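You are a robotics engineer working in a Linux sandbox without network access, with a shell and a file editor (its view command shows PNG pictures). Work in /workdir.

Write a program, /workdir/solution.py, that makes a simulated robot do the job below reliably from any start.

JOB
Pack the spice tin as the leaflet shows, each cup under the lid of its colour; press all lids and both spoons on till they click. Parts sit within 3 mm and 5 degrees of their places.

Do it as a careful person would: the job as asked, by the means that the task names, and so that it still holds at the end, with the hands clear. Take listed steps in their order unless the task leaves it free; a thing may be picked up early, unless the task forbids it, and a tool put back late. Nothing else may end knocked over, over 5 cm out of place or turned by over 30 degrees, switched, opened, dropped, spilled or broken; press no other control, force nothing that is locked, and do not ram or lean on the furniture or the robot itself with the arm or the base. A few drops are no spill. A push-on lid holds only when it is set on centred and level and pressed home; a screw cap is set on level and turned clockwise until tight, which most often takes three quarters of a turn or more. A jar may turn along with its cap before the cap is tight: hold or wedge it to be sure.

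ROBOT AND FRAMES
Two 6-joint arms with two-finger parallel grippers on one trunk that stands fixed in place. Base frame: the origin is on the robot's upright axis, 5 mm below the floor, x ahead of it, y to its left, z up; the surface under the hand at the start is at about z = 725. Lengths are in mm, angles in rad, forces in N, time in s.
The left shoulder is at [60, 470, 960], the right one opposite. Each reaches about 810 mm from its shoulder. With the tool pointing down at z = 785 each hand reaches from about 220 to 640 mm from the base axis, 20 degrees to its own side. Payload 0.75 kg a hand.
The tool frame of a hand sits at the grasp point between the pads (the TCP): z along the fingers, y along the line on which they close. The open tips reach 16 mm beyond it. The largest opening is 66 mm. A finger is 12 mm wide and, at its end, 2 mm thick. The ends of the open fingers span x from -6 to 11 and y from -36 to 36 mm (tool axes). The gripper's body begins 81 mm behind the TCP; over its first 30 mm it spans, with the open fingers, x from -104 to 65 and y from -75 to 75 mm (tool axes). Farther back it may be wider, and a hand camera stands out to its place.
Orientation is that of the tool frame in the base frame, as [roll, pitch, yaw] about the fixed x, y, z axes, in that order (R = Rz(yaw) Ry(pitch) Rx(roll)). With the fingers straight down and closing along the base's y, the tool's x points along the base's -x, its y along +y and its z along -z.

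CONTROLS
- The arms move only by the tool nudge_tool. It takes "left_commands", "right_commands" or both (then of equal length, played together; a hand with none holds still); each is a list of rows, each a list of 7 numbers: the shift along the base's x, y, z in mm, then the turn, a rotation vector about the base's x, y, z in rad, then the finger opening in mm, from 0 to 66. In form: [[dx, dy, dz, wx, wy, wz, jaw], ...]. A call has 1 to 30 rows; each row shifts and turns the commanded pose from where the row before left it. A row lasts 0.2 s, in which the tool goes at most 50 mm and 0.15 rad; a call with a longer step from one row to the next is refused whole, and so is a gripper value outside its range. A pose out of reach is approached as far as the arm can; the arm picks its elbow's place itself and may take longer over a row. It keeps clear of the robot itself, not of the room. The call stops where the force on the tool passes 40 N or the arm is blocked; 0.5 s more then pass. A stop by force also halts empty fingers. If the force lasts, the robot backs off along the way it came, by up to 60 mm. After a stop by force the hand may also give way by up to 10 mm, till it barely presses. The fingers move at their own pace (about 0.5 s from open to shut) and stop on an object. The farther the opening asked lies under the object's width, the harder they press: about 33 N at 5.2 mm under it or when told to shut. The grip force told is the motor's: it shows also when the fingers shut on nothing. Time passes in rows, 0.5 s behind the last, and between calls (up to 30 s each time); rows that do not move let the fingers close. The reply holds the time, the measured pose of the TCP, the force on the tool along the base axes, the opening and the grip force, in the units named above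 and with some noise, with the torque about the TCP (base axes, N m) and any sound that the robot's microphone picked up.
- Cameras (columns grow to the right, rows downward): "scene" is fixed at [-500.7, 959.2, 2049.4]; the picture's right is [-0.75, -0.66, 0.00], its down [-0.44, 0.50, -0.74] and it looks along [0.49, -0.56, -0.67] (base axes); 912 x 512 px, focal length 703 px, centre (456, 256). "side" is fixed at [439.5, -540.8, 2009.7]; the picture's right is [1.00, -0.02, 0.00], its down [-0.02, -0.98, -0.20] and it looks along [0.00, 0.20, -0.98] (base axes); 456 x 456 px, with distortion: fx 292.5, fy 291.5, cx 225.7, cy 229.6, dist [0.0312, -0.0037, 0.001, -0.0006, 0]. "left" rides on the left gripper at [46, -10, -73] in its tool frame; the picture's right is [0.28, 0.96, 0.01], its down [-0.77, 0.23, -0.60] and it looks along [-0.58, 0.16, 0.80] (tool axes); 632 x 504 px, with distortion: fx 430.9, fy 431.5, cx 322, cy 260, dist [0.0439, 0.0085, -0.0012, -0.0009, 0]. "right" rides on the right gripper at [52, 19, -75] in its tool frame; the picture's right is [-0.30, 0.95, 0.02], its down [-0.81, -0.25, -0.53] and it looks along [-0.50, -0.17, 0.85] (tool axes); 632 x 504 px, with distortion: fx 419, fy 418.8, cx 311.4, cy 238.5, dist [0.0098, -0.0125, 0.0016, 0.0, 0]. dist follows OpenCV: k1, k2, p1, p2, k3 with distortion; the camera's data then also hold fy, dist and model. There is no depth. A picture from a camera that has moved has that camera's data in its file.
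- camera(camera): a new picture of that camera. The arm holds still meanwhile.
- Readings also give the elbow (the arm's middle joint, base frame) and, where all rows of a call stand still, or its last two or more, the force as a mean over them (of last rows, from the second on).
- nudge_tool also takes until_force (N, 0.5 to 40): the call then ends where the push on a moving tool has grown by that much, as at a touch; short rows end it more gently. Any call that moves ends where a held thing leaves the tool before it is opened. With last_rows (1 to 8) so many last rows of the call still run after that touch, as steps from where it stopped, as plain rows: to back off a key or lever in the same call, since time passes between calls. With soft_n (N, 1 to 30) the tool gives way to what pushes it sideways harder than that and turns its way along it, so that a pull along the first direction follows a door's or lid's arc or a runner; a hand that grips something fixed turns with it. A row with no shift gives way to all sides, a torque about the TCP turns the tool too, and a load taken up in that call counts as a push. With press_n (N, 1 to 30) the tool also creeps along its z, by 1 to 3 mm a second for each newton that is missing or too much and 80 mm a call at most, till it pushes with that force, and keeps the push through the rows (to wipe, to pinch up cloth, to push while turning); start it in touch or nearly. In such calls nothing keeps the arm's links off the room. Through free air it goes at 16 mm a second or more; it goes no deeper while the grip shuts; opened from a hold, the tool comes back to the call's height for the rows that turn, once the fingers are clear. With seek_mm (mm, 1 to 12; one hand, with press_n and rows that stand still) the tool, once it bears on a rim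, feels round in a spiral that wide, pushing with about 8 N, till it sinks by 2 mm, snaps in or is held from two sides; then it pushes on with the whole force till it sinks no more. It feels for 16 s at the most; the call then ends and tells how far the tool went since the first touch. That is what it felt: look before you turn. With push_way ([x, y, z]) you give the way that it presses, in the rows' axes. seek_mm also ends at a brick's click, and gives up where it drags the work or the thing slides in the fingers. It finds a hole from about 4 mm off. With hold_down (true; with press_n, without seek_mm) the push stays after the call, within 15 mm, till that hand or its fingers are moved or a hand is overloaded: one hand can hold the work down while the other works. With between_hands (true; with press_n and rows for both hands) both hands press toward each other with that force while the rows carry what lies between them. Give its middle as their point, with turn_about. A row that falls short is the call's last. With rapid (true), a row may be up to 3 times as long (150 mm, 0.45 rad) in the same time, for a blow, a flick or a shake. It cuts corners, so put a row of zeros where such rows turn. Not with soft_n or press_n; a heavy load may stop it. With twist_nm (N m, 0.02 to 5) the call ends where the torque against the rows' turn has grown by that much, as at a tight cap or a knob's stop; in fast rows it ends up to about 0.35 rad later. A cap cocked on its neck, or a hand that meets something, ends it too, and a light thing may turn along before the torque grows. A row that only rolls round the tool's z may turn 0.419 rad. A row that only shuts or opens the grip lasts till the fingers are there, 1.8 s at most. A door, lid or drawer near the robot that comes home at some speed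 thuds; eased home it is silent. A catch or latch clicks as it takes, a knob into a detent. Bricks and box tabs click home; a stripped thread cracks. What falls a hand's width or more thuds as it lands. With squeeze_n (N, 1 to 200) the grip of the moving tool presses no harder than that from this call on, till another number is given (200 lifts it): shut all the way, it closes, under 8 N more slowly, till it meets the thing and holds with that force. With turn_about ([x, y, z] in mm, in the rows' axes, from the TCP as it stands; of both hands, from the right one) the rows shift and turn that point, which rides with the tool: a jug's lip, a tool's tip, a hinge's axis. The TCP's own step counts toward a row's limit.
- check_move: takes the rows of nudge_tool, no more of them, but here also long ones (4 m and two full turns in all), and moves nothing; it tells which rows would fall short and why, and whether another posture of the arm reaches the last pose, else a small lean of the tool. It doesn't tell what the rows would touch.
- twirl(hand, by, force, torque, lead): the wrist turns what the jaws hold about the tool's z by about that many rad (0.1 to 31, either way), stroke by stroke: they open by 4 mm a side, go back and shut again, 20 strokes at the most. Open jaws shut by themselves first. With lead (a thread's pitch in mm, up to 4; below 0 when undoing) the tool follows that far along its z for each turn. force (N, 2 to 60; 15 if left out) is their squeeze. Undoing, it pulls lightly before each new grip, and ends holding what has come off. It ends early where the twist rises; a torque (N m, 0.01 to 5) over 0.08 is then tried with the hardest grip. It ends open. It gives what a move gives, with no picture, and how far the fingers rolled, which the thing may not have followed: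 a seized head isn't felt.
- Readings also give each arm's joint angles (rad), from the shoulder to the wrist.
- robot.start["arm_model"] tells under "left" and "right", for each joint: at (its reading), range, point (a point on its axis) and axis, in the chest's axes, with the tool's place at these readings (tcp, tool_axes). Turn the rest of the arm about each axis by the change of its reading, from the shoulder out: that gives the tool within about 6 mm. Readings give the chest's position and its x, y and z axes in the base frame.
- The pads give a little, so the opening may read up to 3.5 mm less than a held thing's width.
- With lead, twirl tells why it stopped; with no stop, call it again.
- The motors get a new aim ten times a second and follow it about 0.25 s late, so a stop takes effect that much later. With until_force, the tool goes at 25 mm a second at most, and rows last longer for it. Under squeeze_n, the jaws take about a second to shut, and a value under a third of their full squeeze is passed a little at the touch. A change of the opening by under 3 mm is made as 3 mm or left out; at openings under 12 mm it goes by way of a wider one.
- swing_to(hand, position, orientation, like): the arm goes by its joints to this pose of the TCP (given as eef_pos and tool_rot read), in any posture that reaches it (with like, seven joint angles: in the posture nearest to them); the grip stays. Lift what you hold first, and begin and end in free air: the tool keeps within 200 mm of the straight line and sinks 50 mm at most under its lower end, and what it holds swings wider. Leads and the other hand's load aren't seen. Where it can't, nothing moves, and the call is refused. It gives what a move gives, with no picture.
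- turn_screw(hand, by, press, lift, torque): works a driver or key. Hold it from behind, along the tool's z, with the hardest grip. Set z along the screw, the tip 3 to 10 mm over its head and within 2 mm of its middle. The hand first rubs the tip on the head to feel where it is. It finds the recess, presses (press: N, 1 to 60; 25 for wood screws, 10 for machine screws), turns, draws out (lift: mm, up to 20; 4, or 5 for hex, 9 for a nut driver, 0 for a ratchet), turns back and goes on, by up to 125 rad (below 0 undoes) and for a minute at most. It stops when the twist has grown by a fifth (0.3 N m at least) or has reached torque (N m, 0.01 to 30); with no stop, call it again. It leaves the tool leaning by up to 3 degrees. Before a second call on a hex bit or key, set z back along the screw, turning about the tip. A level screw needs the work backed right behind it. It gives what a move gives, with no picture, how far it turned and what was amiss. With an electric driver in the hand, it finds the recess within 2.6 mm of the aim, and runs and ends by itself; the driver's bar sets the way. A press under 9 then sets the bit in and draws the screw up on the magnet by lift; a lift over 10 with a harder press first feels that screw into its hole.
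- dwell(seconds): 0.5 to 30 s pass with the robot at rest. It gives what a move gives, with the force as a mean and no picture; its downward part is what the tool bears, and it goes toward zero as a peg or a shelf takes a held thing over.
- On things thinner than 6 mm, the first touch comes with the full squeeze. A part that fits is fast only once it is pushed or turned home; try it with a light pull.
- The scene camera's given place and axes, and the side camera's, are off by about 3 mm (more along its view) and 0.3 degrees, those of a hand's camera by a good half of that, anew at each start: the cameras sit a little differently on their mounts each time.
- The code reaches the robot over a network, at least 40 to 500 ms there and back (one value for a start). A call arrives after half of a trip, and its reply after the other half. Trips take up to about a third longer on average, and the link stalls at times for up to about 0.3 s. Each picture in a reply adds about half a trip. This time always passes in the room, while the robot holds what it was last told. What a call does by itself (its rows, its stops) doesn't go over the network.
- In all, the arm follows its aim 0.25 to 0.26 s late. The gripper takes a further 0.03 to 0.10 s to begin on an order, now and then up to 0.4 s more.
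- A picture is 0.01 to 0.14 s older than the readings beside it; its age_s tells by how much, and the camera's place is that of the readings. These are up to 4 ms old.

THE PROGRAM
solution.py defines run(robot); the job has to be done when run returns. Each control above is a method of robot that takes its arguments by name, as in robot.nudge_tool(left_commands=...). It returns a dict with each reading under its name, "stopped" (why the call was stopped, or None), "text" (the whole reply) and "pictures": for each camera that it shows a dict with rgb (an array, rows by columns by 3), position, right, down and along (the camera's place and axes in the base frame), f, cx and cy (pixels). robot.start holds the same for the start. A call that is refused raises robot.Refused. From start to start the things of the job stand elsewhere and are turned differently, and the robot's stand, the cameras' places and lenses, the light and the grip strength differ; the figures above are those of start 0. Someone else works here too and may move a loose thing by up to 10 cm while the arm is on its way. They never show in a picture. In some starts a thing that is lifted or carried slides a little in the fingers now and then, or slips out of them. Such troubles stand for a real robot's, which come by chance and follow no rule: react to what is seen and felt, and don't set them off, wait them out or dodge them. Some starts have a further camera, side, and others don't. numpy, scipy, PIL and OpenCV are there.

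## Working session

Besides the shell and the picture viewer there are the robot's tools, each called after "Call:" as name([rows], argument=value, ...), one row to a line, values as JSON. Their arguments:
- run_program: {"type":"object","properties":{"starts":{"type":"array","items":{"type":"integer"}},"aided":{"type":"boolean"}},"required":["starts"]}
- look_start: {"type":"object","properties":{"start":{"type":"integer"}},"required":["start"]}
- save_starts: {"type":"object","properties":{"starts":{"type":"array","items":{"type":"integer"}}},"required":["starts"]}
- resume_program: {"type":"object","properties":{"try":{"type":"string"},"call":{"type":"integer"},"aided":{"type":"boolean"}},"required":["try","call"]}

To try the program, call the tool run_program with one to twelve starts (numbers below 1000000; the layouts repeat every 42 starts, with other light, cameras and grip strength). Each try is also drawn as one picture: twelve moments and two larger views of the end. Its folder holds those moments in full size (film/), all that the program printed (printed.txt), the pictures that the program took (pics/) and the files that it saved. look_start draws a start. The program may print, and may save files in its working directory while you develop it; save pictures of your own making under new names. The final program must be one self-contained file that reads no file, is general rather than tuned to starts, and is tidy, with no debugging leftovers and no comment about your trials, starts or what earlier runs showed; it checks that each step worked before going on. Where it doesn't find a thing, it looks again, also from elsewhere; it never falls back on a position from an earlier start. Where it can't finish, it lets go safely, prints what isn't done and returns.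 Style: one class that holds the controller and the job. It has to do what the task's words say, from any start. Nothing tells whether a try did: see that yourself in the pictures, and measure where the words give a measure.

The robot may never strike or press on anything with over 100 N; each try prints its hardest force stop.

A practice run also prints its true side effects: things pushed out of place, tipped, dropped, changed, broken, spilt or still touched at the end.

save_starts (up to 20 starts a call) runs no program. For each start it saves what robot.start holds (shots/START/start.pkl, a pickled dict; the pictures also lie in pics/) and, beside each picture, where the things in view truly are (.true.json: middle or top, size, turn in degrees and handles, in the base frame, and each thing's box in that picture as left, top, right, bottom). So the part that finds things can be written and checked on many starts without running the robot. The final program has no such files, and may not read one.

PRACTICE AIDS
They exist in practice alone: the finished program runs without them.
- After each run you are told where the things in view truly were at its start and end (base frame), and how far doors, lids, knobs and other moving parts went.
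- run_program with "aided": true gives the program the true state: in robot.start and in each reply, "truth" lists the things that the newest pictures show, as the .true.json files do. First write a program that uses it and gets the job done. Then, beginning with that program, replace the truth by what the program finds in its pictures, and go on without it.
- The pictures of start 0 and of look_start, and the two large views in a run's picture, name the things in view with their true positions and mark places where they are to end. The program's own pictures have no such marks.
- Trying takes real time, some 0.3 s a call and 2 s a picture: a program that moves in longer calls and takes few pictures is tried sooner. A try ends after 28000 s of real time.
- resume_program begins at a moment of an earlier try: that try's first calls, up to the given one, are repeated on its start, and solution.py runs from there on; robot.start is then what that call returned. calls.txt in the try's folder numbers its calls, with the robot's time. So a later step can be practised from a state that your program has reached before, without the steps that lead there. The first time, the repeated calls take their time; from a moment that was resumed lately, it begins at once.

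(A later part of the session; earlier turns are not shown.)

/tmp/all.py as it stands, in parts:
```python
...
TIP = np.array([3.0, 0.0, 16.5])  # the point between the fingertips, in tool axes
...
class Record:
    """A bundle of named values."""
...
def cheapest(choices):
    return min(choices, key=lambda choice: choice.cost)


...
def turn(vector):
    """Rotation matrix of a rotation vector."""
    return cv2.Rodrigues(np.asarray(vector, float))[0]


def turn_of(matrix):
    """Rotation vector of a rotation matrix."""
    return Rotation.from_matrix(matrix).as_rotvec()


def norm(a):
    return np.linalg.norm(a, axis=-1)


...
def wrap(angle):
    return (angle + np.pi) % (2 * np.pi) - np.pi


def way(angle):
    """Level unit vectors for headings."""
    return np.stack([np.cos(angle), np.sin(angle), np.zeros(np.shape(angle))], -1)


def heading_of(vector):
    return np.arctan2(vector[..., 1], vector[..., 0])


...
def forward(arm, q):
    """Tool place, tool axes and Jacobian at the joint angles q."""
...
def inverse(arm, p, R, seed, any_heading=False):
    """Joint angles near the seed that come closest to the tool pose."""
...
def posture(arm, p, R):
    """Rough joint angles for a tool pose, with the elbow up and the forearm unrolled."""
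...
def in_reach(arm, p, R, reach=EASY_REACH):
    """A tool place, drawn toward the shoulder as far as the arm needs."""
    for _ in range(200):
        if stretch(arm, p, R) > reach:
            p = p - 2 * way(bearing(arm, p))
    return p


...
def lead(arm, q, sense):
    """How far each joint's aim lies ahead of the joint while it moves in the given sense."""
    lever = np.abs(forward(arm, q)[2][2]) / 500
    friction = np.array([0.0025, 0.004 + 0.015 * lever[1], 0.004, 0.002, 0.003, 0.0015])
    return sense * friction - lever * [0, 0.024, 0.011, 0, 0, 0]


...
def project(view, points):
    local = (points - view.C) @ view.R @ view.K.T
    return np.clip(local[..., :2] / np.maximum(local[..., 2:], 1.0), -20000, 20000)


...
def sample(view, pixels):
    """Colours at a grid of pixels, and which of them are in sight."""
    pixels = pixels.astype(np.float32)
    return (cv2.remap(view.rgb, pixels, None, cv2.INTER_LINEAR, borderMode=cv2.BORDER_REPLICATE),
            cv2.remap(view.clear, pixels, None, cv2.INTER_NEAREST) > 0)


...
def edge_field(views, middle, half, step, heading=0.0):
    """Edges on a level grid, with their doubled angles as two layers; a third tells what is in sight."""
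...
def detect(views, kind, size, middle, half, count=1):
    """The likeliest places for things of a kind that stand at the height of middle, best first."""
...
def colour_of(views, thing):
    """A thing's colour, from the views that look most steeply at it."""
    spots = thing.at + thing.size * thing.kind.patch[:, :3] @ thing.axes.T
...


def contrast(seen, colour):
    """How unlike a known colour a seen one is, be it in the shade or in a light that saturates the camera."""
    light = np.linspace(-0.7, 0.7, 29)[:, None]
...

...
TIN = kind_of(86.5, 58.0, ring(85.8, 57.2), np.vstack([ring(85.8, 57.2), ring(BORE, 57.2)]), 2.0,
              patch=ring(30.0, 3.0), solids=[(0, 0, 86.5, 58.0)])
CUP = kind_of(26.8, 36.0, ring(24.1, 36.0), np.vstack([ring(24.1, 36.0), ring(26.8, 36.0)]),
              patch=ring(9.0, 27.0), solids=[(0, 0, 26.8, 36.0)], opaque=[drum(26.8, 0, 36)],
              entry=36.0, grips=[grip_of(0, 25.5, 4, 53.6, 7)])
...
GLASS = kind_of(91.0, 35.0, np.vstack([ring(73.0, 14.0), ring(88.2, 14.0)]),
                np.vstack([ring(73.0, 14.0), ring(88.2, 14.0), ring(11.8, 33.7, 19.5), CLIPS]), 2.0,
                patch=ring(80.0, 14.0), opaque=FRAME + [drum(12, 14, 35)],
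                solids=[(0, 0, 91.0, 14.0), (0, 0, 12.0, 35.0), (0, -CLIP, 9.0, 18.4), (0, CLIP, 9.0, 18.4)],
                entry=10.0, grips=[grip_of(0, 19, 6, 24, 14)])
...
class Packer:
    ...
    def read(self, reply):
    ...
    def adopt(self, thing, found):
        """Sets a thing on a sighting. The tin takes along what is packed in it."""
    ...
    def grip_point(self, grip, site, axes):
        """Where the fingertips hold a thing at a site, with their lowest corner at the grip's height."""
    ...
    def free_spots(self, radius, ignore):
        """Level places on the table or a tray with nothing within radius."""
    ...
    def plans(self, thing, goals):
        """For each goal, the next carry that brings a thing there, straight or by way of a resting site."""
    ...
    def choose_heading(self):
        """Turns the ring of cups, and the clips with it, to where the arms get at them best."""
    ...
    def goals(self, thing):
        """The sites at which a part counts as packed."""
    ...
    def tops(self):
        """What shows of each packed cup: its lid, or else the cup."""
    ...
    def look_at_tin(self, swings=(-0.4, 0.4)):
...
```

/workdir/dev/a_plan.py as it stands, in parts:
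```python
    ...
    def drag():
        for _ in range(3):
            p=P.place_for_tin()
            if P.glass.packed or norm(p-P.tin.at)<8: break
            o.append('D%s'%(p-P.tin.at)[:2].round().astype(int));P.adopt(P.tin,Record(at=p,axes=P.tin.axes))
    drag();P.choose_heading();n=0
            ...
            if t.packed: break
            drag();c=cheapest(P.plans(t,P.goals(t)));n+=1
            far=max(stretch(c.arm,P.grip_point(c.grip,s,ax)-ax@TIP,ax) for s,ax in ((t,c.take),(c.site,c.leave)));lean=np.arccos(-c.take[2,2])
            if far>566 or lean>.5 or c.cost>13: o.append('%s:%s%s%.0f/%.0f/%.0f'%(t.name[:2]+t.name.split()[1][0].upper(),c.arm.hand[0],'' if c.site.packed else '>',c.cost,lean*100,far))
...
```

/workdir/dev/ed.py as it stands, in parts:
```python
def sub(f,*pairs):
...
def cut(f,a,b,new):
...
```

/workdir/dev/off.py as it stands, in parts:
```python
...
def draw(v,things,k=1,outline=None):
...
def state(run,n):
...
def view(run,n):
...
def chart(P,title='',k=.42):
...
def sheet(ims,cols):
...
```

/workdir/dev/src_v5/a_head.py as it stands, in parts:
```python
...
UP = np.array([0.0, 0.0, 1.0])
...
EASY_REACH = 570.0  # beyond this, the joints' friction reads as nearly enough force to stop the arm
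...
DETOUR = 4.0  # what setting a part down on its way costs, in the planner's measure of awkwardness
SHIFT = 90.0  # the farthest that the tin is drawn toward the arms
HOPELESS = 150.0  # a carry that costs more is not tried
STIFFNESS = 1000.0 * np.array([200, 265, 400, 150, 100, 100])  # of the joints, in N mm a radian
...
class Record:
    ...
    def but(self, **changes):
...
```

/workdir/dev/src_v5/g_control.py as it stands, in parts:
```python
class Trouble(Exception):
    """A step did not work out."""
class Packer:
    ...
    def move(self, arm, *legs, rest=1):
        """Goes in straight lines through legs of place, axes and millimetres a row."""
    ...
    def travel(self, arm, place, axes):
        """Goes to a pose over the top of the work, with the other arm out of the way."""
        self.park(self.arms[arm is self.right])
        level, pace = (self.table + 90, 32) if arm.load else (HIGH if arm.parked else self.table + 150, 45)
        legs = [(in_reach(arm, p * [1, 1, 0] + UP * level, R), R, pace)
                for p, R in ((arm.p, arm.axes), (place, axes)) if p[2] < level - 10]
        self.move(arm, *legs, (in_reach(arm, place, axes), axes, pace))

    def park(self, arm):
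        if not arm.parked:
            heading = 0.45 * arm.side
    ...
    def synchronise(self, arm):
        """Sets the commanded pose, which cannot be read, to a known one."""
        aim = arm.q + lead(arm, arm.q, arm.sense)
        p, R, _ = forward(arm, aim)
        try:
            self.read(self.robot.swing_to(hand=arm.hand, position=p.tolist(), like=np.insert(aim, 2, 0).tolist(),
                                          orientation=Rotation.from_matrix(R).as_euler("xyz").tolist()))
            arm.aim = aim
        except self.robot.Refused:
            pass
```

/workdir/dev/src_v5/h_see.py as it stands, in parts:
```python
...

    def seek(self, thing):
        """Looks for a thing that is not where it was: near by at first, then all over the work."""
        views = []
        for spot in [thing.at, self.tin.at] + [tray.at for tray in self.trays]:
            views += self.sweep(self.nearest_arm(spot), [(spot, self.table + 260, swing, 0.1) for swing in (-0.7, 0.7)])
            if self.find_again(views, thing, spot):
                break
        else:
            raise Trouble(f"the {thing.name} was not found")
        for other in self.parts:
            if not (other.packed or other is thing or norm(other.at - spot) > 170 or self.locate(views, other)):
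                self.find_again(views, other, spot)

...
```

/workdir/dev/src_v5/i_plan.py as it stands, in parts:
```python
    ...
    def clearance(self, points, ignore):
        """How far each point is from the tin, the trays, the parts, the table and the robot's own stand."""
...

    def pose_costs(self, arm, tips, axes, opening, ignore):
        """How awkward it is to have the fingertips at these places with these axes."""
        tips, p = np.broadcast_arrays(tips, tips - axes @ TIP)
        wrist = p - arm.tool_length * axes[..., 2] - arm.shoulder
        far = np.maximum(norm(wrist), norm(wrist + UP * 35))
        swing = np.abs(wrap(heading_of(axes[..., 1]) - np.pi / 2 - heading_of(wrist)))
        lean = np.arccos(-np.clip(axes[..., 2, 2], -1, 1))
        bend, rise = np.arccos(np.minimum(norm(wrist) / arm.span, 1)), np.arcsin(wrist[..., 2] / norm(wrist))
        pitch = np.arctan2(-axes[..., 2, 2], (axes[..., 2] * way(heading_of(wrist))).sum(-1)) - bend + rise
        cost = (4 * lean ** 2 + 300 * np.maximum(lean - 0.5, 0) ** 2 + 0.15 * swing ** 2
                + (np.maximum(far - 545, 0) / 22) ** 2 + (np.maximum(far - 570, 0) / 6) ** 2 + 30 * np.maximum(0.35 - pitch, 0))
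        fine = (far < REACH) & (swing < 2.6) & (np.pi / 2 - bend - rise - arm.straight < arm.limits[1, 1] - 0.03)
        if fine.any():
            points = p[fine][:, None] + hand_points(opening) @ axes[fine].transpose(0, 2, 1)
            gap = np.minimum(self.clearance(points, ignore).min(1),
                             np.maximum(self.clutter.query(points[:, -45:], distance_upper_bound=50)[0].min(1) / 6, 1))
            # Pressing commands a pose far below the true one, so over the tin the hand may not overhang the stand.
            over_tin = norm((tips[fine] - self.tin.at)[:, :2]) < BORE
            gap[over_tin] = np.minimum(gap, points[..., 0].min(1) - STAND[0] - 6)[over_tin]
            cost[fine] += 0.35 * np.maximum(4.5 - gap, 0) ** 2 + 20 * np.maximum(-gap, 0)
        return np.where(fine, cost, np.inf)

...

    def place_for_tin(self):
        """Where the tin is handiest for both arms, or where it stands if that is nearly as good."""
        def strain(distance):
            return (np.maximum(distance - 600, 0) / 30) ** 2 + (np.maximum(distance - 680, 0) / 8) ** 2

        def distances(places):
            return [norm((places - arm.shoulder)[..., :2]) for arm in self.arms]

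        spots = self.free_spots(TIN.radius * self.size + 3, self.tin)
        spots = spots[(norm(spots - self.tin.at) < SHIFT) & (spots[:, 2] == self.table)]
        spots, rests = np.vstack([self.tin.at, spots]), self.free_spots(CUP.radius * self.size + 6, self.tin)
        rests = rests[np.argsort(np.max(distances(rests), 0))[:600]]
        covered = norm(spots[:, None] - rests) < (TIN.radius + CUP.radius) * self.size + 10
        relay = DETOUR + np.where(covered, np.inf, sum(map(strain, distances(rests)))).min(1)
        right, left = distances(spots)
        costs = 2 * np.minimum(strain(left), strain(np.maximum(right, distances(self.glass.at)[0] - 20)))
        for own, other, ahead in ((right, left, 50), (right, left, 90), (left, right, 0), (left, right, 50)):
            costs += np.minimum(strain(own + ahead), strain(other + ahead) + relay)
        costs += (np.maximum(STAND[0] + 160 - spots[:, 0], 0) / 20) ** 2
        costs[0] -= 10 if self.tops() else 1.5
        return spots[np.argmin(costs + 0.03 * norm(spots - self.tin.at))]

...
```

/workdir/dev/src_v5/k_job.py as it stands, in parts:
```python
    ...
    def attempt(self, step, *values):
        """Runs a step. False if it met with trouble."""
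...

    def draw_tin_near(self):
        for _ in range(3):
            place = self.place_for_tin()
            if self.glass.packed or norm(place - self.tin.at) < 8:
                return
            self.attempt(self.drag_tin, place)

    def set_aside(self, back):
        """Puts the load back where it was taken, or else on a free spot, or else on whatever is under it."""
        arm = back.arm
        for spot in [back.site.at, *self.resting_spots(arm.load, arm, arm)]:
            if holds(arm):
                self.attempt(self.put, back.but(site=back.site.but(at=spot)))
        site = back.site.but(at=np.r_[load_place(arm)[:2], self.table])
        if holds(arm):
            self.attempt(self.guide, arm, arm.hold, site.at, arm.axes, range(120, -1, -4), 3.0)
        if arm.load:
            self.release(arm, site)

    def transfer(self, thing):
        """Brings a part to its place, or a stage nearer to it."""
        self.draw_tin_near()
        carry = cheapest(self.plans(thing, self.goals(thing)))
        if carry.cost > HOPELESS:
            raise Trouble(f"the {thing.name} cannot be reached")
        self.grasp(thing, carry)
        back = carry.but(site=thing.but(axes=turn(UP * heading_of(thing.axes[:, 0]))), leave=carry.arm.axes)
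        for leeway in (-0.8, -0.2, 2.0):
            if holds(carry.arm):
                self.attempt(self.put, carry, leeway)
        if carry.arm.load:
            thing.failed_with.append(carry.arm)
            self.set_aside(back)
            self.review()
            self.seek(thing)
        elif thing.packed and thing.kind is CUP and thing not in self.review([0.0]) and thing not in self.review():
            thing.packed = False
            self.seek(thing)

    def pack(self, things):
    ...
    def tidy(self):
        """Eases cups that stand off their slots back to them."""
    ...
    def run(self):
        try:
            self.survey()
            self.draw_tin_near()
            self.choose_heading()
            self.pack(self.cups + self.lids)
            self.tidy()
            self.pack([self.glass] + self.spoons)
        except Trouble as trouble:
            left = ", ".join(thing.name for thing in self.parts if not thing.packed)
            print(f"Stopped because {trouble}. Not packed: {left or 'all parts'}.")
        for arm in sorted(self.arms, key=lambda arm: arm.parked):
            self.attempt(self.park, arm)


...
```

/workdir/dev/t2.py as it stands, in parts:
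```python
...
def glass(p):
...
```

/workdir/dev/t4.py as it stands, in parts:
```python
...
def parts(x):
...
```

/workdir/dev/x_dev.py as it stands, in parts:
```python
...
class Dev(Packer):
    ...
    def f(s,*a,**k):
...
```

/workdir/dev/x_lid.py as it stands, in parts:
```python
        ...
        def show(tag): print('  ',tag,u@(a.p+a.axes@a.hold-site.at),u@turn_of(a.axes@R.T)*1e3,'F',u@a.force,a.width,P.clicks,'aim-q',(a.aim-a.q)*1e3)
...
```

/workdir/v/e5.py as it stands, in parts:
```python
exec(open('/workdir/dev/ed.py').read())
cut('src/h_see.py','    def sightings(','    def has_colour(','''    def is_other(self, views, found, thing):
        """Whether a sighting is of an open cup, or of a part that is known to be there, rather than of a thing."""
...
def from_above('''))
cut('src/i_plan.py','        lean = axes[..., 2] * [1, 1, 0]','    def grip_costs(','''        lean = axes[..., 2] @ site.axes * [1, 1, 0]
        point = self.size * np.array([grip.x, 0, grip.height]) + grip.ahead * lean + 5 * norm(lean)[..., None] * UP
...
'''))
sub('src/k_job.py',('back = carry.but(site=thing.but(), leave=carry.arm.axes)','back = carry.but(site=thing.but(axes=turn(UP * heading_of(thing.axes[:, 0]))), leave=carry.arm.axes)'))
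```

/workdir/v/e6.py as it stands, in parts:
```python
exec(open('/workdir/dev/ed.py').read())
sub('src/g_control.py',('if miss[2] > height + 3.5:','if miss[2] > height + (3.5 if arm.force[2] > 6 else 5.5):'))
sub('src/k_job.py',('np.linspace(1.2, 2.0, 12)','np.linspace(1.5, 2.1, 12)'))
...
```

```bash
cd /workdir; cat > /tmp/e.py <<'E'
exec(open('/workdir/dev/ed.py').read())
sub('src/i_plan.py',
('''    def pose_costs(self, arm, tips, axes, opening, ignore):
        """How awkward it is to have the fingertips at these places with these axes."""
''','''    def pose_costs(self, arm, tips, axes, opening, thing):
        """How awkward it is to have the fingertips at these places on a thing, with these axes."""
        easy_lean, easy_reach = (0.6, EASY_REACH - 10) if thing.kind is GLASS else (0.5, EASY_REACH)
'''),
('''        cost = (4 * lean ** 2 + 300 * np.maximum(lean - 0.5, 0) ** 2 + 0.15 * swing ** 2
                + (np.maximum(far - 545, 0) / 22) ** 2 + (np.maximum(far - 570, 0) / 6) ** 2 + 30 * np.maximum(0.35 - pitch, 0))
''','''        cost = (4 * lean ** 2 + 300 * np.maximum(lean - easy_lean, 0) ** 2 + 0.15 * swing ** 2 + 30 * np.maximum(0.35 - pitch, 0)
                + (np.maximum(far - 545, 0) / 22) ** 2 + (np.maximum(far - easy_reach, 0) / 6) ** 2)
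'''),
('self.clearance(points, ignore).min(1)','self.clearance(points, thing).min(1)'),
('''    def place_for_tin(self):
        """Where the tin is handiest for both arms, or where it stands if that is nearly as good."""
''','''    def place_for_tin(self, inertia):
        """Where the tin is handiest for what is left to pack, or where it stands if that is worse by less than inertia."""
'''),
('''sum(map(strain, distances(rests)))).min(1)''','''strain(np.add(distances(rests), 15)).sum(0)).min(1)'''),
('''        for own, other, ahead in ((right, left, 50), (right, left, 90), (left, right, 0), (left, right, 50)):
            costs += np.minimum(strain(own + ahead), strain(other + ahead) + relay)
''','''        if not self.lids[-1].packed:
            costs = np.minimum(costs, costs.min() + REDRAW)
            for own, other, ahead in ((right, left, 50), (right, left, 90), (left, right, 0), (left, right, 50)):
                costs += np.minimum(strain(own + ahead), strain(other + ahead) + relay)
'''),
('costs[0] -= 10 if self.tops() else 1.5','costs[0] -= inertia'))
sub('src/a_head.py',('SHIFT = 90.0  # the farthest that the tin is drawn toward the arms','REDRAW = 8.0  # what drawing the tin along costs once there are cups in it\nSHIFT = 90.0  # the farthest that the tin is drawn at a time'))
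sub('src/k_job.py',('''        for _ in range(3):
            place = self.place_for_tin()
''','''        for inertia in (REDRAW if self.tops() else 1.5, 1.5, 1.5):
            place = self.place_for_tin(inertia)
'''),('''            self.tidy()
''','''            self.draw_tin_near()
            self.tidy()
'''))
sub('dev/a_plan.py',('''        for _ in range(3):
            p=P.place_for_tin()''','''        for inertia in (REDRAW if P.tops() else 1.5,1.5,1.5):
            p=P.place_for_tin(inertia)'''),("o.append('D%s'%","o.append(('D%s' if not P.tops() else '**'+str(sum(t.packed for t in P.parts))+'D%s')%"))
E
python /tmp/e.py; grep -n "import\|^def " dev/plot.py | head; (OMP_NUM_THREADS=1 python dev/a_plan.py a 31 53 56 > /tmp/p0.txt 2>&1 &  OMP_NUM_THREADS=1 python dev/a_plan.py a 73 67 70 > /tmp/p1.txt 2>&1; wait); cat /tmp/p0.txt /tmp/p1.txt
```

```text
1:import numpy as np,cv2
3:def panel(series,title='',w=300,h=220,line=True):
17:def grid(ims,cols,fn='/workdir/v/a.png',rgb=False):
31 31 [410. -95.] [512, 664] n 25 D[  9 -22] **7D[ 40 -15] **14D[-60  65] glL:l3/60/548 fiS:r>13/54/577 33s
11 53 [330. -40.] [507, 577] n 19 D[32 17] 67s
14 56 [ 503. -145.] [549, 757] n 25 glL:r19/72/573 39s
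31 73 [410. -95.] [512, 664] n 25 D[  9 -21] **7D[ 35 -20] **14D[-55  70] glL:l3/60/549 fiS:r>13/54/577 32s
25 67 [ 530. -160.] [563, 786] n 27 D[-47 -15] whL:l>9/54/566 yeL:l>10/54/566 blL:l>10/54/566 reL:l>9/54/566 grL:l>9/54/566 orL:l>9/54/566 brL:l>9/54/566 glL:r8/66/566 34s
28 70 [465.  -5.] [616, 624] n 22 D[-12 -49] whL:l7/54/575 grL:l6/54/569 **14D[-15  60] 49s
```

```bash
cd /workdir; grep -h "DONE glass" runs/05[0-3]*/trace.txt -H | sed 's/runs.//; s/.trace.txt//; s/  */ /g' | awk '{print $1,$6}' | tr '\n' ' '; cat > /tmp/c.py <<'E'
exec(open('/workdir/dev/off.py').read())
ims=[]
for run,n in (('053_start56',66),('053_start67',66),('053_start70',66),('053_start31',66)):
    P=state(run,n);k=.5;im=chart(P,'%s %d'%(run,n),k);u=lambda p:(int((650-p[1])*k),int((830-p[0])*k))
    for p in P.free_spots(CUP.radius*P.size+6,P.tin): cv2.circle(im,u(p),1,(0,160,0),-1)
    for p in P.free_spots(TIN.radius*P.size+3,P.tin): cv2.circle(im,u(p),1,(255,0,255),-1)
    ims.append(im)
sheet(ims,2)
E
python /tmp/c.py
```

```text
051_start43: l1/30 051_start44: r1/36 051_start46: l0/0 051_start48: l2/48 051_start49: r8/54 051_start50: l2/48 051_start51: l2/42 051_start54: l1/36 051_start55: r5/54 051_start59: l0/18 051_start62: l2/42 051_start64: r8/54 052_start32: l1/30 052_start33: l0/6 052_start33: l0/6 052_start36: r2/36 052_start37: l0/18 052_start38: l1/30 052_start39: l0/18 052_start45: l1/30 052_start52: l0/0 052_start57: l1/36 052_start58: l2/48 053_start31: l8/54 053_start31: l17/54 053_start31: l27/54 053_start31: l36/54 053_start42: r26/66 053_start53: l0/18 053_start56: r35/72 053_start61: l2/42 053_start66: l4/54 053_start67: l17/24 053_start67: r12/60 053_start68: r24/66 053_start69: l9/54 053_start70: l10/0 053_start70: l6/54 053_start92: l2/48 
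```

View /workdir/v/a.png

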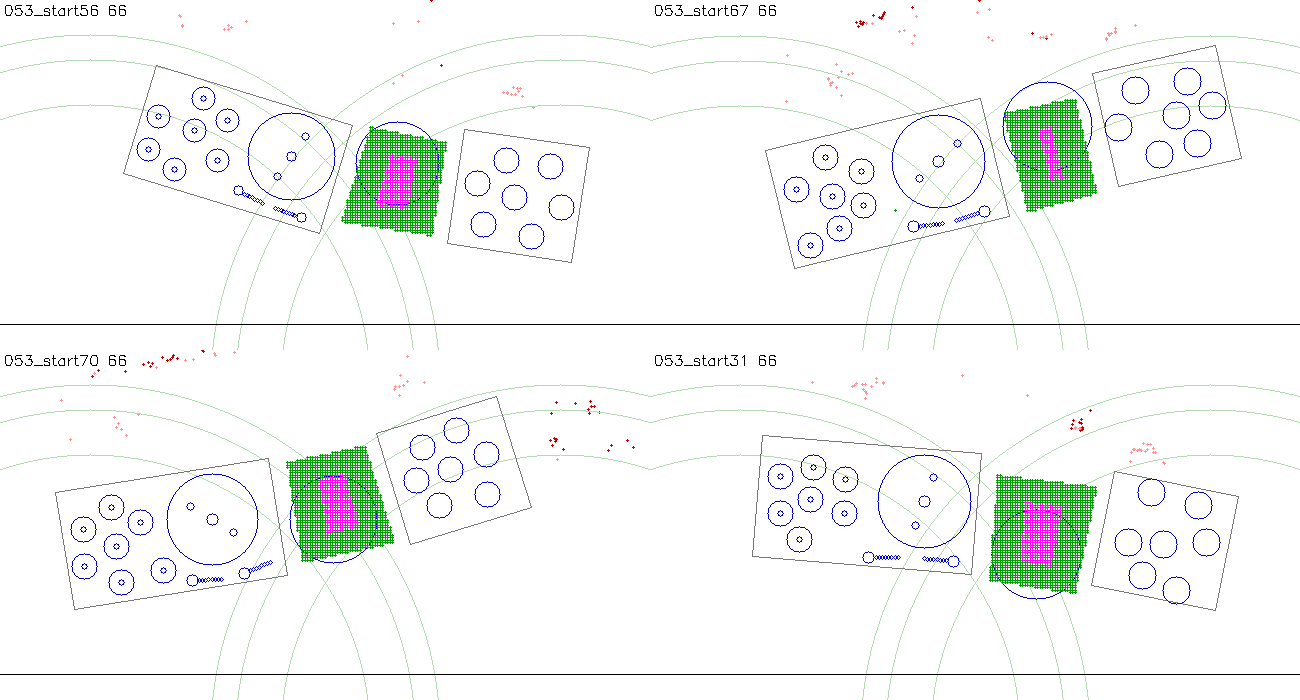

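```bash
cd /workdir; cat > /tmp/c.py <<'E'
exec(open('/workdir/dev/off.py').read())
P=state('053_start31',66)
for i in range(4):
    p=P.place_for_tin(1.5);print(P.tin.at,p,P.place_for_tin(0));P.adopt(P.tin,Record(at=p,axes=P.tin.axes))
for t in P.parts: t.failed_with=[]
P.choose_heading()
for t in P.parts[:9]:
    for k in range(3):
        if t.packed: break
        c=cheapest(P.plans(t,P.goals(t)));t.at,t.axes,t.packed=c.site.at,c.site.axes,c.site.packed
        print(t.name,c.arm.hand,c.cost,t.at,t.packed,P.place_for_tin(8))
E
python /tmp/c.py
```

```text
[ 420.86 -123.42  718.5 ] [ 430.  -145.   718.5] [ 430.  -145.   718.5]
[ 430.  -145.   718.5] [ 430.  -145.   718.5] [ 430.  -145.   718.5]
[ 430.  -145.   718.5] [ 430.  -145.   718.5] [ 430.  -145.   718.5]
[ 430.  -145.   718.5] [ 430.  -145.   718.5] [ 430.  -145.   718.5]
white cup right 0.0006950837053401916 [ 430.   -145.    722.69] True [ 430.  -145.   718.5]
yellow cup right 0.09851342466419784 [ 372.22 -145.    722.69] True [ 430.  -145.   718.5]
black cup right 0.2969184198108572 [ 401.21 -195.01  722.69] True [ 430.  -145.   718.5]
red cup right 0.6288222408871634 [ 458.99 -194.81  722.69] True [ 430.  -145.   718.5]
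green cup right 0.5112190265277142 [ 487.78 -144.8   722.69] True [ 430.  -145.   718.5]
orange cup right 0.7405290838697786 [458.79 -94.99 722.69] True [ 430.  -145.   718.5]
brown cup right 0.558303803468114 [401.01 -94.99 722.69] True [ 430.  -145.   718.5]
white lid left 5.2136640911283125 [370.  -30.  718.5] False [ 470.  -160.   718.5]
white lid right 0.7646349063552386 [ 430.   -145.    755.09] True [ 430.  -145.   718.5]
yellow lid left 5.211426392955529 [370.  -30.  718.5] False [ 470.  -160.   718.5]
yellow lid right 0.7640819140124117 [ 372.22 -145.    755.09] True [ 430.  -145.   718.5]
```

```bash
cd /workdir; cat > /tmp/e.py <<'E'
exec(open('/workdir/dev/ed.py').read())
sub('src/i_plan.py',
('''    def place_for_tin(self, inertia):
        """Where the tin is handiest for what is left to pack, or where it stands if that is worse by less than inertia."""
''','''    def place_for_tin(self):
        """Where the tin is handiest for what is left to pack, or where it stands if that is nearly as good."""
'''),
('costs[0] -= inertia','costs[0] -= 3 if self.tops() else 1.5'))
sub('src/a_head.py',('HOPELESS = 150.0','AWKWARD = 12.0  # before a carry that costs more, the tin is drawn to a handier place\nHOPELESS = 150.0'))
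cut('src/k_job.py','    def draw_tin_near','    def set_aside','''    def draw_tin_near(self):
        for _ in range(3):
            place = self.place_for_tin()
            if self.glass.packed or norm(place - self.tin.at) < 8:
                return
            self.attempt(self.drag_tin, place)

''')
sub('src/k_job.py',('''        self.draw_tin_near()
        carry = cheapest(self.plans(thing, self.goals(thing)))
        if carry.cost > HOPELESS:
            raise Trouble(f"the {thing.name} cannot be reached")
''','''        carry = cheapest(self.plans(thing, self.goals(thing)))
        if carry.cost > AWKWARD:
            self.draw_tin_near()
            carry = cheapest(self.plans(thing, self.goals(thing)))
        if carry.cost > HOPELESS:
            raise Trouble(f"the {thing.name} cannot be reached")
        if thing is self.glass:
            self.tidy()
'''),('''            self.pack(self.cups + self.lids)
            self.draw_tin_near()
            self.tidy()
            self.pack([self.glass] + self.spoons)
''','''            self.pack(self.cups + self.lids + [self.glass] + self.spoons)
'''))
sub('src/h_see.py',('''    def seek(self, thing):
''','''    def find_ring(self, views):
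        """Turns what is packed round the tin's middle to where its edges and its colours show."""
        def turned(thing, axes):
            return thing.but(at=middle + axes @ (thing.at - middle), axes=axes @ thing.axes)

        def misfit(found):
            return np.mean([contrast(colour_of(views, turned(top, found.axes)), top.colour) for top in tops]) - found.score

        middle, tops, turns = self.tin.at, self.tops()[1:], []
        mark = np.vstack([top.kind.mark + np.r_[(top.at - middle) / self.size, np.zeros(4)] for top in tops])
        for headings in np.arange(-50, 550).reshape(6, -1) * np.pi / 300:
            turns += detect(views, TIN.but(mark=mark, step=1.0, headings=headings), self.size, middle, 1.5)
        if turns:
            axes = min(turns, key=misfit).axes
            self.heading += heading_of(axes[:, 0])
            for thing in self.parts:
                if thing.packed:
                    vars(thing).update(vars(turned(thing, axes)))

    def seek(self, thing):
'''),('''            raise Trouble(f"the {thing.name} was not found")
''','''            raise Trouble(f"the {thing.name} was not found")
        if thing is self.tin and len(self.tops()) > 1:
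            self.find_ring(views)
'''))
sub('src/g_control.py',('''        self.move(arm, *legs, (in_reach(arm, place, axes), axes, pace))
''','''        self.move(arm, *legs, (in_reach(arm, place, axes), axes, pace))
        if norm(turn_of(arm.axes @ axes.T)) > 0.025:
            self.synchronise(arm)
'''),('''        """Sets the commanded pose, which cannot be read, to a known one."""
        aim = arm.q + lead(arm, arm.q, arm.sense)
        p, R, _ = forward(arm, aim)
''','''        """Sets the commanded pose, which cannot be read, to a known one, and unwinds a forearm that has rolled over."""
        aim = arm.q + lead(arm, arm.q, arm.sense)
        p, R, _ = forward(arm, aim)
        if abs(aim[3]) > 1.9:
            aim = inverse(arm, p, R, np.r_[aim[:3], wrap(aim[3:] * [1, -1, 1] + [np.pi, 0, np.pi])])
'''))
sub('dev/a_plan.py',('''        for inertia in (REDRAW if P.tops() else 1.5,1.5,1.5):
            p=P.place_for_tin(inertia)''','''        for _ in range(3):
            p=P.place_for_tin()'''),('drag();c=cheapest(P.plans(t,P.goals(t)));n+=1','''c=cheapest(P.plans(t,P.goals(t)));n+=1
            if c.cost>AWKWARD: drag();c=cheapest(P.plans(t,P.goals(t)))'''))
E
python /tmp/e.py; cat > dev/a_ring.py <<'E'
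exec(open('/workdir/dev/off.py').read())
import re,os
rng=np.random.default_rng(0)
for run in sys.argv[1:]:
    ns=sorted(int(f.split('_')[-1][:-4]) for f in glob.glob(f'/workdir/runs/{run}/state_*.pkl'))
    vs=sorted(int(f.split('_')[-1][:-4]) for f in glob.glob(f'/workdir/runs/{run}/view_*.pkl'));o=[]
    for n in ns:
        P=state(run,n)
        if len(P.tops())<2: continue
        V=[view(run,k) for k in vs if n-2<=k<=n];V=[v for v in V if v.p[2]>P.table+160 and sample(v,project(v,(P.tin.at+UP*40)[None,None]))[1].all()]
        if not V: continue
        a=rng.uniform(-3,3);R=turn(UP*a);h=P.heading;P.heading+=a
        for t in P.parts:
            if t.packed: t.at=P.tin.at+R@(t.at-P.tin.at)
        t0=time.time();P.find_ring(V);o.append('%d/%d:%.1f'%(sum(t.packed for t in P.parts),len(V),np.degrees(wrap(P.heading-h))))
    print(run,*o,'%.1fs'%(time.time()-t0))
E
python dev/a_ring.py $(ls runs | grep -E '^05[23]_')
```

```text
Still running in the background as job /tmp/bash_jobs.1000/a764033fea27 (pid 14837).
```

```bash
cat /tmp/bash_jobs.1000/a764033fea27/stdout /tmp/bash_jobs.1000/a764033fea27/stderr; top -bn1 | head -12
```

```text
top - 11:56:59 up 17:37,  0 users,  load average: 1.00, 0.94, 0.81
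Tasks: 88 total, 2 running, 86 sleep, 0 d-sleep, 0 stopped, 0 zombie
%Cpu(s): 50.0 us,  0.0 sy,  0.0 ni, 50.0 id,  0.0 wa,  0.0 hi,  0.0 si,  0.0 st 
MiB Mem :   3983.7 total,   3257.5 free,    472.5 used,    522.2 buff/cache     
MiB Swap:      0.0 total,      0.0 free,      0.0 used.   3511.2 avail Mem 

  PID USER      PR  NI    VIRT    RES    SHR S  %CPU  %MEM     TIME+ COMMAND
14845 agent     20   0  506068 110896  56688 R  98.8   2.7  11:09.87 python3.13
    1 root      10 -10   68052  14544  10032 S   0.0   0.4   4:58.35 process_a+
    2 root      20   0       0      0      0 S   0.0   0.0   0:00.02 kthreadd
    3 root      20   0       0      0      0 S   0.0   0.0   0:00.00 pool_work+
    4 root       0 -20       0      0      0 I   0.0   0.0   0:00.00 kworker/R+
```

```bash
cd /workdir; J=/tmp/bash_jobs.1000/a764033fea27; [ -f $J/rc ] || kill -- -$(cat $J/pid); cat $J/stdout; cat > /tmp/e.py <<'E'
exec(open('/workdir/dev/ed.py').read())
cut('src/h_see.py','    def find_ring','    def seek','''    def find_ring(self, views):
        """Turns what is packed round the tin's middle to where its edges and its colours show."""
        def turned(thing, angle):
            return thing.but(at=middle + turn(UP * angle) @ (thing.at - middle), axes=turn(UP * angle) @ thing.axes)

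        def misfit(angle):
            return np.mean([contrast(colour_of(views, turned(top, angle)), top.colour) for top in tops]) - score(angle)

        def score(angle):
            columns, rows, _ = (rims[:, :3] @ turn(UP * angle).T * self.size + len(field) // 2).round().astype(int).T
            return -(field[rows, columns] * way(2 * (heading_of(rims[:, 3:]) + angle))).sum(1).mean()

        middle, tops = self.tin.at, self.tops()[1:]
        rims = np.vstack([top.kind.mark[:, :6] + np.r_[(top.at - middle) / self.size, 0, 0, 0] for top in tops])
        field = edge_field(views, middle + UP * rims[:, 2].mean() * self.size, 1.3 * TIN.radius * self.size, 1.0)
        best = min((max(angles, key=score) for angles in np.arange(-50, 550).reshape(6, -1) * np.pi / 300), key=misfit)
        self.heading += best
        for thing in self.parts:
            if thing.packed:
                vars(thing).update(vars(turned(thing, best)))

''')
E
python /tmp/e.py; timeout 500 python -u dev/a_ring.py $(ls runs | grep -E '^05[23]_')
```

```text
052_start31 2/1:0.9 3/1:0.1 4/1:-0.0 5/1:-0.0 6/1:0.3 7/1:0.3 5.2s
052_start32 2/1:0.7 3/1:0.3 4/1:-0.0 5/1:0.2 6/1:-0.0 7/1:0.1 14/2:-0.1 5.0s
052_start33 2/1:-1.3 3/1:-0.3 4/1:0.1 5/1:0.1 6/1:-0.1 7/1:0.1 14/2:-0.2 14/1:0.4 5.0s
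052_start36 2/1:1.0 3/1:-0.1 4/1:0.2 5/1:0.1 6/1:0.2 7/1:-0.1 14/2:-0.3 5.7s
052_start37 2/1:0.2 3/1:-0.5 4/1:-0.0 5/1:0.2 6/1:-0.0 7/1:-0.1 14/2:0.3 16/2:0.2 4.8s
052_start38 2/1:-0.1 3/1:0.1 4/1:-0.2 4/2:-0.3 5/1:-0.0 6/1:-0.0 7/1:0.0 14/2:0.1 4.8s
052_start39 2/1:-0.1 3/1:-0.2 4/1:-0.2 5/1:0.3 6/1:-0.2 7/1:-0.2 14/2:-0.3 5.4s
052_start45 2/1:-1.4 3/1:-0.2 4/1:0.0 5/1:0.1 6/1:-0.2 7/1:-0.3 14/2:-0.1 5.6s
052_start52 2/1:-0.8 3/1:0.2 4/1:0.2 5/1:0.2 6/1:-0.3 7/1:0.0 14/2:0.4 5.1s
052_start53 2/1:-0.9 3/1:-0.1 4/1:0.2 5/1:-0.2 6/1:-0.0 7/1:-0.0 8/2:-0.2 8/2:-0.1 8/2:0.3 8/2:-0.0 8/2:0.1 8/2:-0.1 5.7s
052_start57 2/1:-0.2 3/1:0.1 4/1:0.1 5/1:-0.2 6/1:-0.3 7/1:-0.1 14/2:-0.2 5.6s
052_start58 2/1:0.7 3/1:0.2 4/1:-0.0 5/1:-0.3 6/1:0.2 7/1:0.1 14/2:-0.1 5.6s
053_start31 2/1:0.7 3/1:-0.0 4/1:0.2 5/1:-0.2 6/1:-0.0 7/1:-0.1 14/2:-0.1 6.0s
053_start42 2/1:1.4 3/1:-0.2 4/1:-0.3 5/1:-0.2 6/1:-0.0 7/1:-0.2 11/1:0.6 14/2:0.2 5.6s
053_start53 2/1:0.1 2/2:148.2 3/1:-0.2 4/1:-0.0 5/1:0.3 6/1:-0.1 7/1:-0.2 14/2:-0.2 5.8s
053_start56 2/1:-0.7 3/1:0.2 4/1:-0.1 5/1:0.2 6/1:-0.3 7/1:-0.2 10/1:0.5 14/2:0.0 5.5s
053_start61 2/1:0.0 3/1:-0.2 4/1:-0.1 5/1:-0.0 6/1:0.2 7/1:-0.0 14/2:-0.1 5.9s
053_start66 2/1:-1.4 3/1:0.2 4/1:-0.0 5/1:-0.3 6/1:-0.2 7/1:-0.1 14/2:0.1 5.4s
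053_start67 2/1:0.2 3/1:-0.3 4/1:0.0 5/1:0.1 6/1:0.1 7/1:-0.1 14/2:-0.3 5.6s
053_start68 2/1:-0.1 3/1:0.3 4/1:-0.1 5/1:0.1 6/1:-0.1 7/1:0.3 14/2:-0.0 5.8s
053_start69 2/1:-1.1 3/1:-0.2 4/1:-0.3 5/1:0.3 6/1:-0.3 7/1:0.1 11/2:1.4 14/2:0.1 5.2s
053_start70 2/1:0.0 3/1:0.4 4/1:-0.2 5/1:-0.1 6/1:-0.2 7/1:-0.0 14/2:-0.0 5.5s
053_start73 2/1:1.5 3/1:0.1 4/1:0.0 5/1:-0.3 6/1:0.1 7/1:-0.1 6.2s
053_start92 2/1:-1.5 3/1:-0.3 4/1:0.1 5/1:-0.1 6/1:-0.0 7/1:0.1 14/2:-0.2 5.8s
052_start31 2/1:0.3 3/1:0.1 4/1:-0.0 5/1:-0.0 6/1:0.3 7/1:0.3 0.1s
052_start32 2/1:0.1 3/1:0.3 4/1:-0.0 5/1:0.2 6/1:-0.0 7/1:0.1 14/2:-0.1 0.1s
052_start33 2/1:0.5 3/1:-0.3 4/1:0.1 5/1:0.1 6/1:-0.1 7/1:0.1 14/2:-0.2 14/1:1.0 0.0s
052_start36 2/1:-0.2 3/1:-0.1 4/1:0.2 5/1:0.1 6/1:0.2 7/1:-0.1 14/2:-0.3 0.1s
052_start37 2/1:0.2 3/1:-0.5 4/1:-0.0 5/1:0.2 6/1:-0.0 7/1:-0.1 14/2:0.3 16/2:0.2 0.0s
052_start38 2/1:-0.1 3/1:0.1 4/1:-0.2 4/2:-0.3 5/1:-0.0 6/1:-0.0 7/1:0.0 14/2:0.1 0.1s
052_start39 2/1:-0.1 3/1:-0.2 4/1:-0.2 5/1:0.3 6/1:-0.2 7/1:-0.2 14/2:-0.3 0.1s
052_start45 2/1:-0.2 3/1:-0.2 4/1:0.0 5/1:0.1 6/1:-0.2 7/1:-0.3 14/2:-0.1 0.0s
052_start52 2/1:-0.2 3/1:0.2 4/1:0.2 5/1:0.2 6/1:-0.3 7/1:0.0 14/2:0.4 0.1s
052_start53 2/1:-0.3 3/1:-0.1 4/1:0.2 5/1:-0.2 6/1:-0.0 7/1:-0.0 8/2:-0.2 8/2:-0.1 8/2:0.3 8/2:-0.0 8/2:0.1 8/2:-0.1 0.0s
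052_start57 2/1:-0.2 3/1:0.1 4/1:0.1 5/1:-0.2 6/1:-0.3 7/1:-0.1 14/2:-0.2 0.1s
052_start58 2/1:0.1 3/1:0.2 4/1:-0.0 5/1:-0.3 6/1:0.2 7/1:0.1 14/2:-0.1 0.1s
053_start31 2/1:0.1 3/1:-0.0 4/1:0.2 5/1:-0.2 6/1:-0.0 7/1:-0.1 14/2:-0.1 0.1s
053_start42 2/1:0.2 3/1:-0.2 4/1:-0.3 5/1:-0.2 6/1:-0.0 7/1:-0.2 11/1:0.6 14/2:0.2 0.1s
053_start53 2/1:0.1 2/2:146.4 3/1:-0.2 4/1:-0.0 5/1:0.3 6/1:-0.1 7/1:-0.2 14/2:-0.2 0.1s
053_start56 2/1:-0.1 3/1:0.2 4/1:-0.1 5/1:0.2 6/1:-0.3 7/1:-0.2 10/1:-0.1 14/2:0.0 0.1s
053_start61 2/1:0.0 3/1:-0.2 4/1:-0.1 5/1:-0.0 6/1:0.2 7/1:-0.0 14/2:-0.1 0.1s
053_start66 2/1:-0.2 3/1:0.2 4/1:-0.0 5/1:-0.3 6/1:-0.2 7/1:-0.1 14/2:0.1 0.0s
053_start67 2/1:0.2 3/1:-0.3 4/1:0.0 5/1:0.1 6/1:0.1 7/1:-0.1 14/2:-0.3 0.1s
053_start68 2/1:-0.1 3/1:0.3 4/1:-0.1 5/1:0.1 6/1:-0.1 7/1:0.3 14/2:-0.0 0.1s
053_start69 2/1:0.1 3/1:-0.2 4/1:-0.3 5/1:0.3 6/1:-0.3 7/1:0.1 11/2:1.4 14/2:0.1 0.0s
053_start70 2/1:0.0 3/1:0.4 4/1:-0.2 5/1:-0.1 6/1:-0.2 7/1:-0.0 14/2:-0.0 0.0s
053_start73 2/1:-0.3 3/1:0.1 4/1:0.0 5/1:-0.3 6/1:0.1 7/1:-0.1 0.1s
053_start92 2/1:0.3 3/1:-0.3 4/1:0.1 5/1:-0.1 6/1:-0.0 7/1:0.1 14/2:-0.2 0.1s
```

```bash
cd /workdir; head -8 runs/053_start53/printed.txt; cat > /tmp/c.py <<'E'
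exec(open('/workdir/dev/off.py').read())
run='053_start53'
ns=sorted(int(f.split('_')[-1][:-4]) for f in glob.glob(f'/workdir/runs/{run}/state_*.pkl'));print(ns[:6])
vs=sorted(int(f.split('_')[-1][:-4]) for f in glob.glob(f'/workdir/runs/{run}/view_*.pkl'))
n=ns[3];P=state(run,n);V=[view(run,k) for k in vs if n-2<=k<=n]
sheet([draw(v,[P.tin]+P.tops()) for v in V],2)
E
python /tmp/c.py
```

```text
66 survey size 1.041 [297.6 -56.9 725.5] [476, 577]
  ! 157 {'stopped': 'stopped in row 9 (right hand): the held thing left the tool; the commanded pose is
T 157 r0/12 right arm was stopped: stopped in row 9 (right
  seek 163 167 black cup [-0.1  1.   2.9] tilt 0.00
gr1.6 587-607 tidy 1.5 1.3
END 756 1453.1
[66, 113, 147, 167, 200, 238]
```

View /workdir/v/a.png

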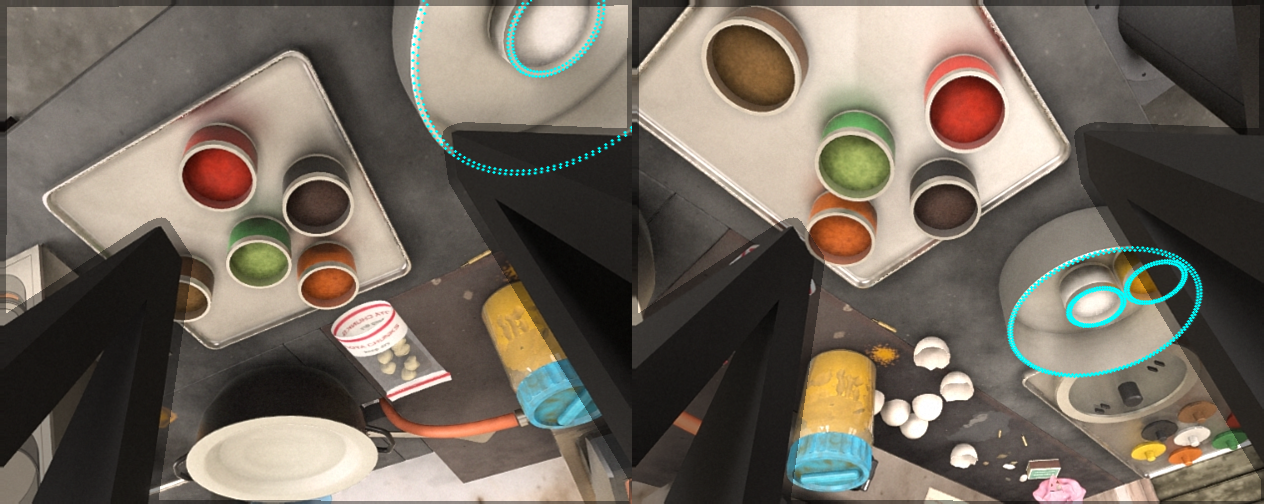

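```bash
cd /workdir; cat > /tmp/e.py <<'E'
exec(open('/workdir/dev/ed.py').read())
sub('src/h_see.py',('self.find_ring(views)','self.find_ring(self.look_at_tin())'))
sub('dev/a_plan.py',('''            t.at,t.axes,t.packed=''','''            arm=c.arm;ends=[in_reach(arm,(P.grip_point(c.grip,s,ax)-ax@TIP)*[1,1,0]+UP*(P.table+110),ax) for s,ax in ((t,c.take),(c.site,c.leave))]
            arm.q=inverse(arm,ends[0],c.take,posture(arm,ends[0],c.take))-arm.errors[:6];arm.p=ends[1];got=[]
            P.follow=lambda a,path,rest:got.extend([a.q]+path);P.move(arm,(ends[1],c.leave,32));got=np.array(got);step=np.abs(np.diff(got,axis=0))[:,3:].max()
            if step>.2 or np.abs(got[:,4]).min()<.3 or np.abs(got[:,3]).max()>1.3: o.append('!%s:step%.2f/p%.2f/r%.2f'%(t.name[:2]+t.name.split()[1][0].upper(),step,np.abs(got[:,4]).min(),np.abs(got[:,3]).max()))
            t.at,t.axes,t.packed='''))
E
python /tmp/e.py; (OMP_NUM_THREADS=1 python dev/a_plan.py 0 > /tmp/p0.txt 2>&1 &  OMP_NUM_THREADS=1 python dev/a_plan.py 1 > /tmp/p1.txt 2>&1; wait); sort -n /tmp/p0.txt /tmp/p1.txt
```

```text
Still running in the background as job /tmp/bash_jobs.1000/7181d2f8516d (pid 15062).
```

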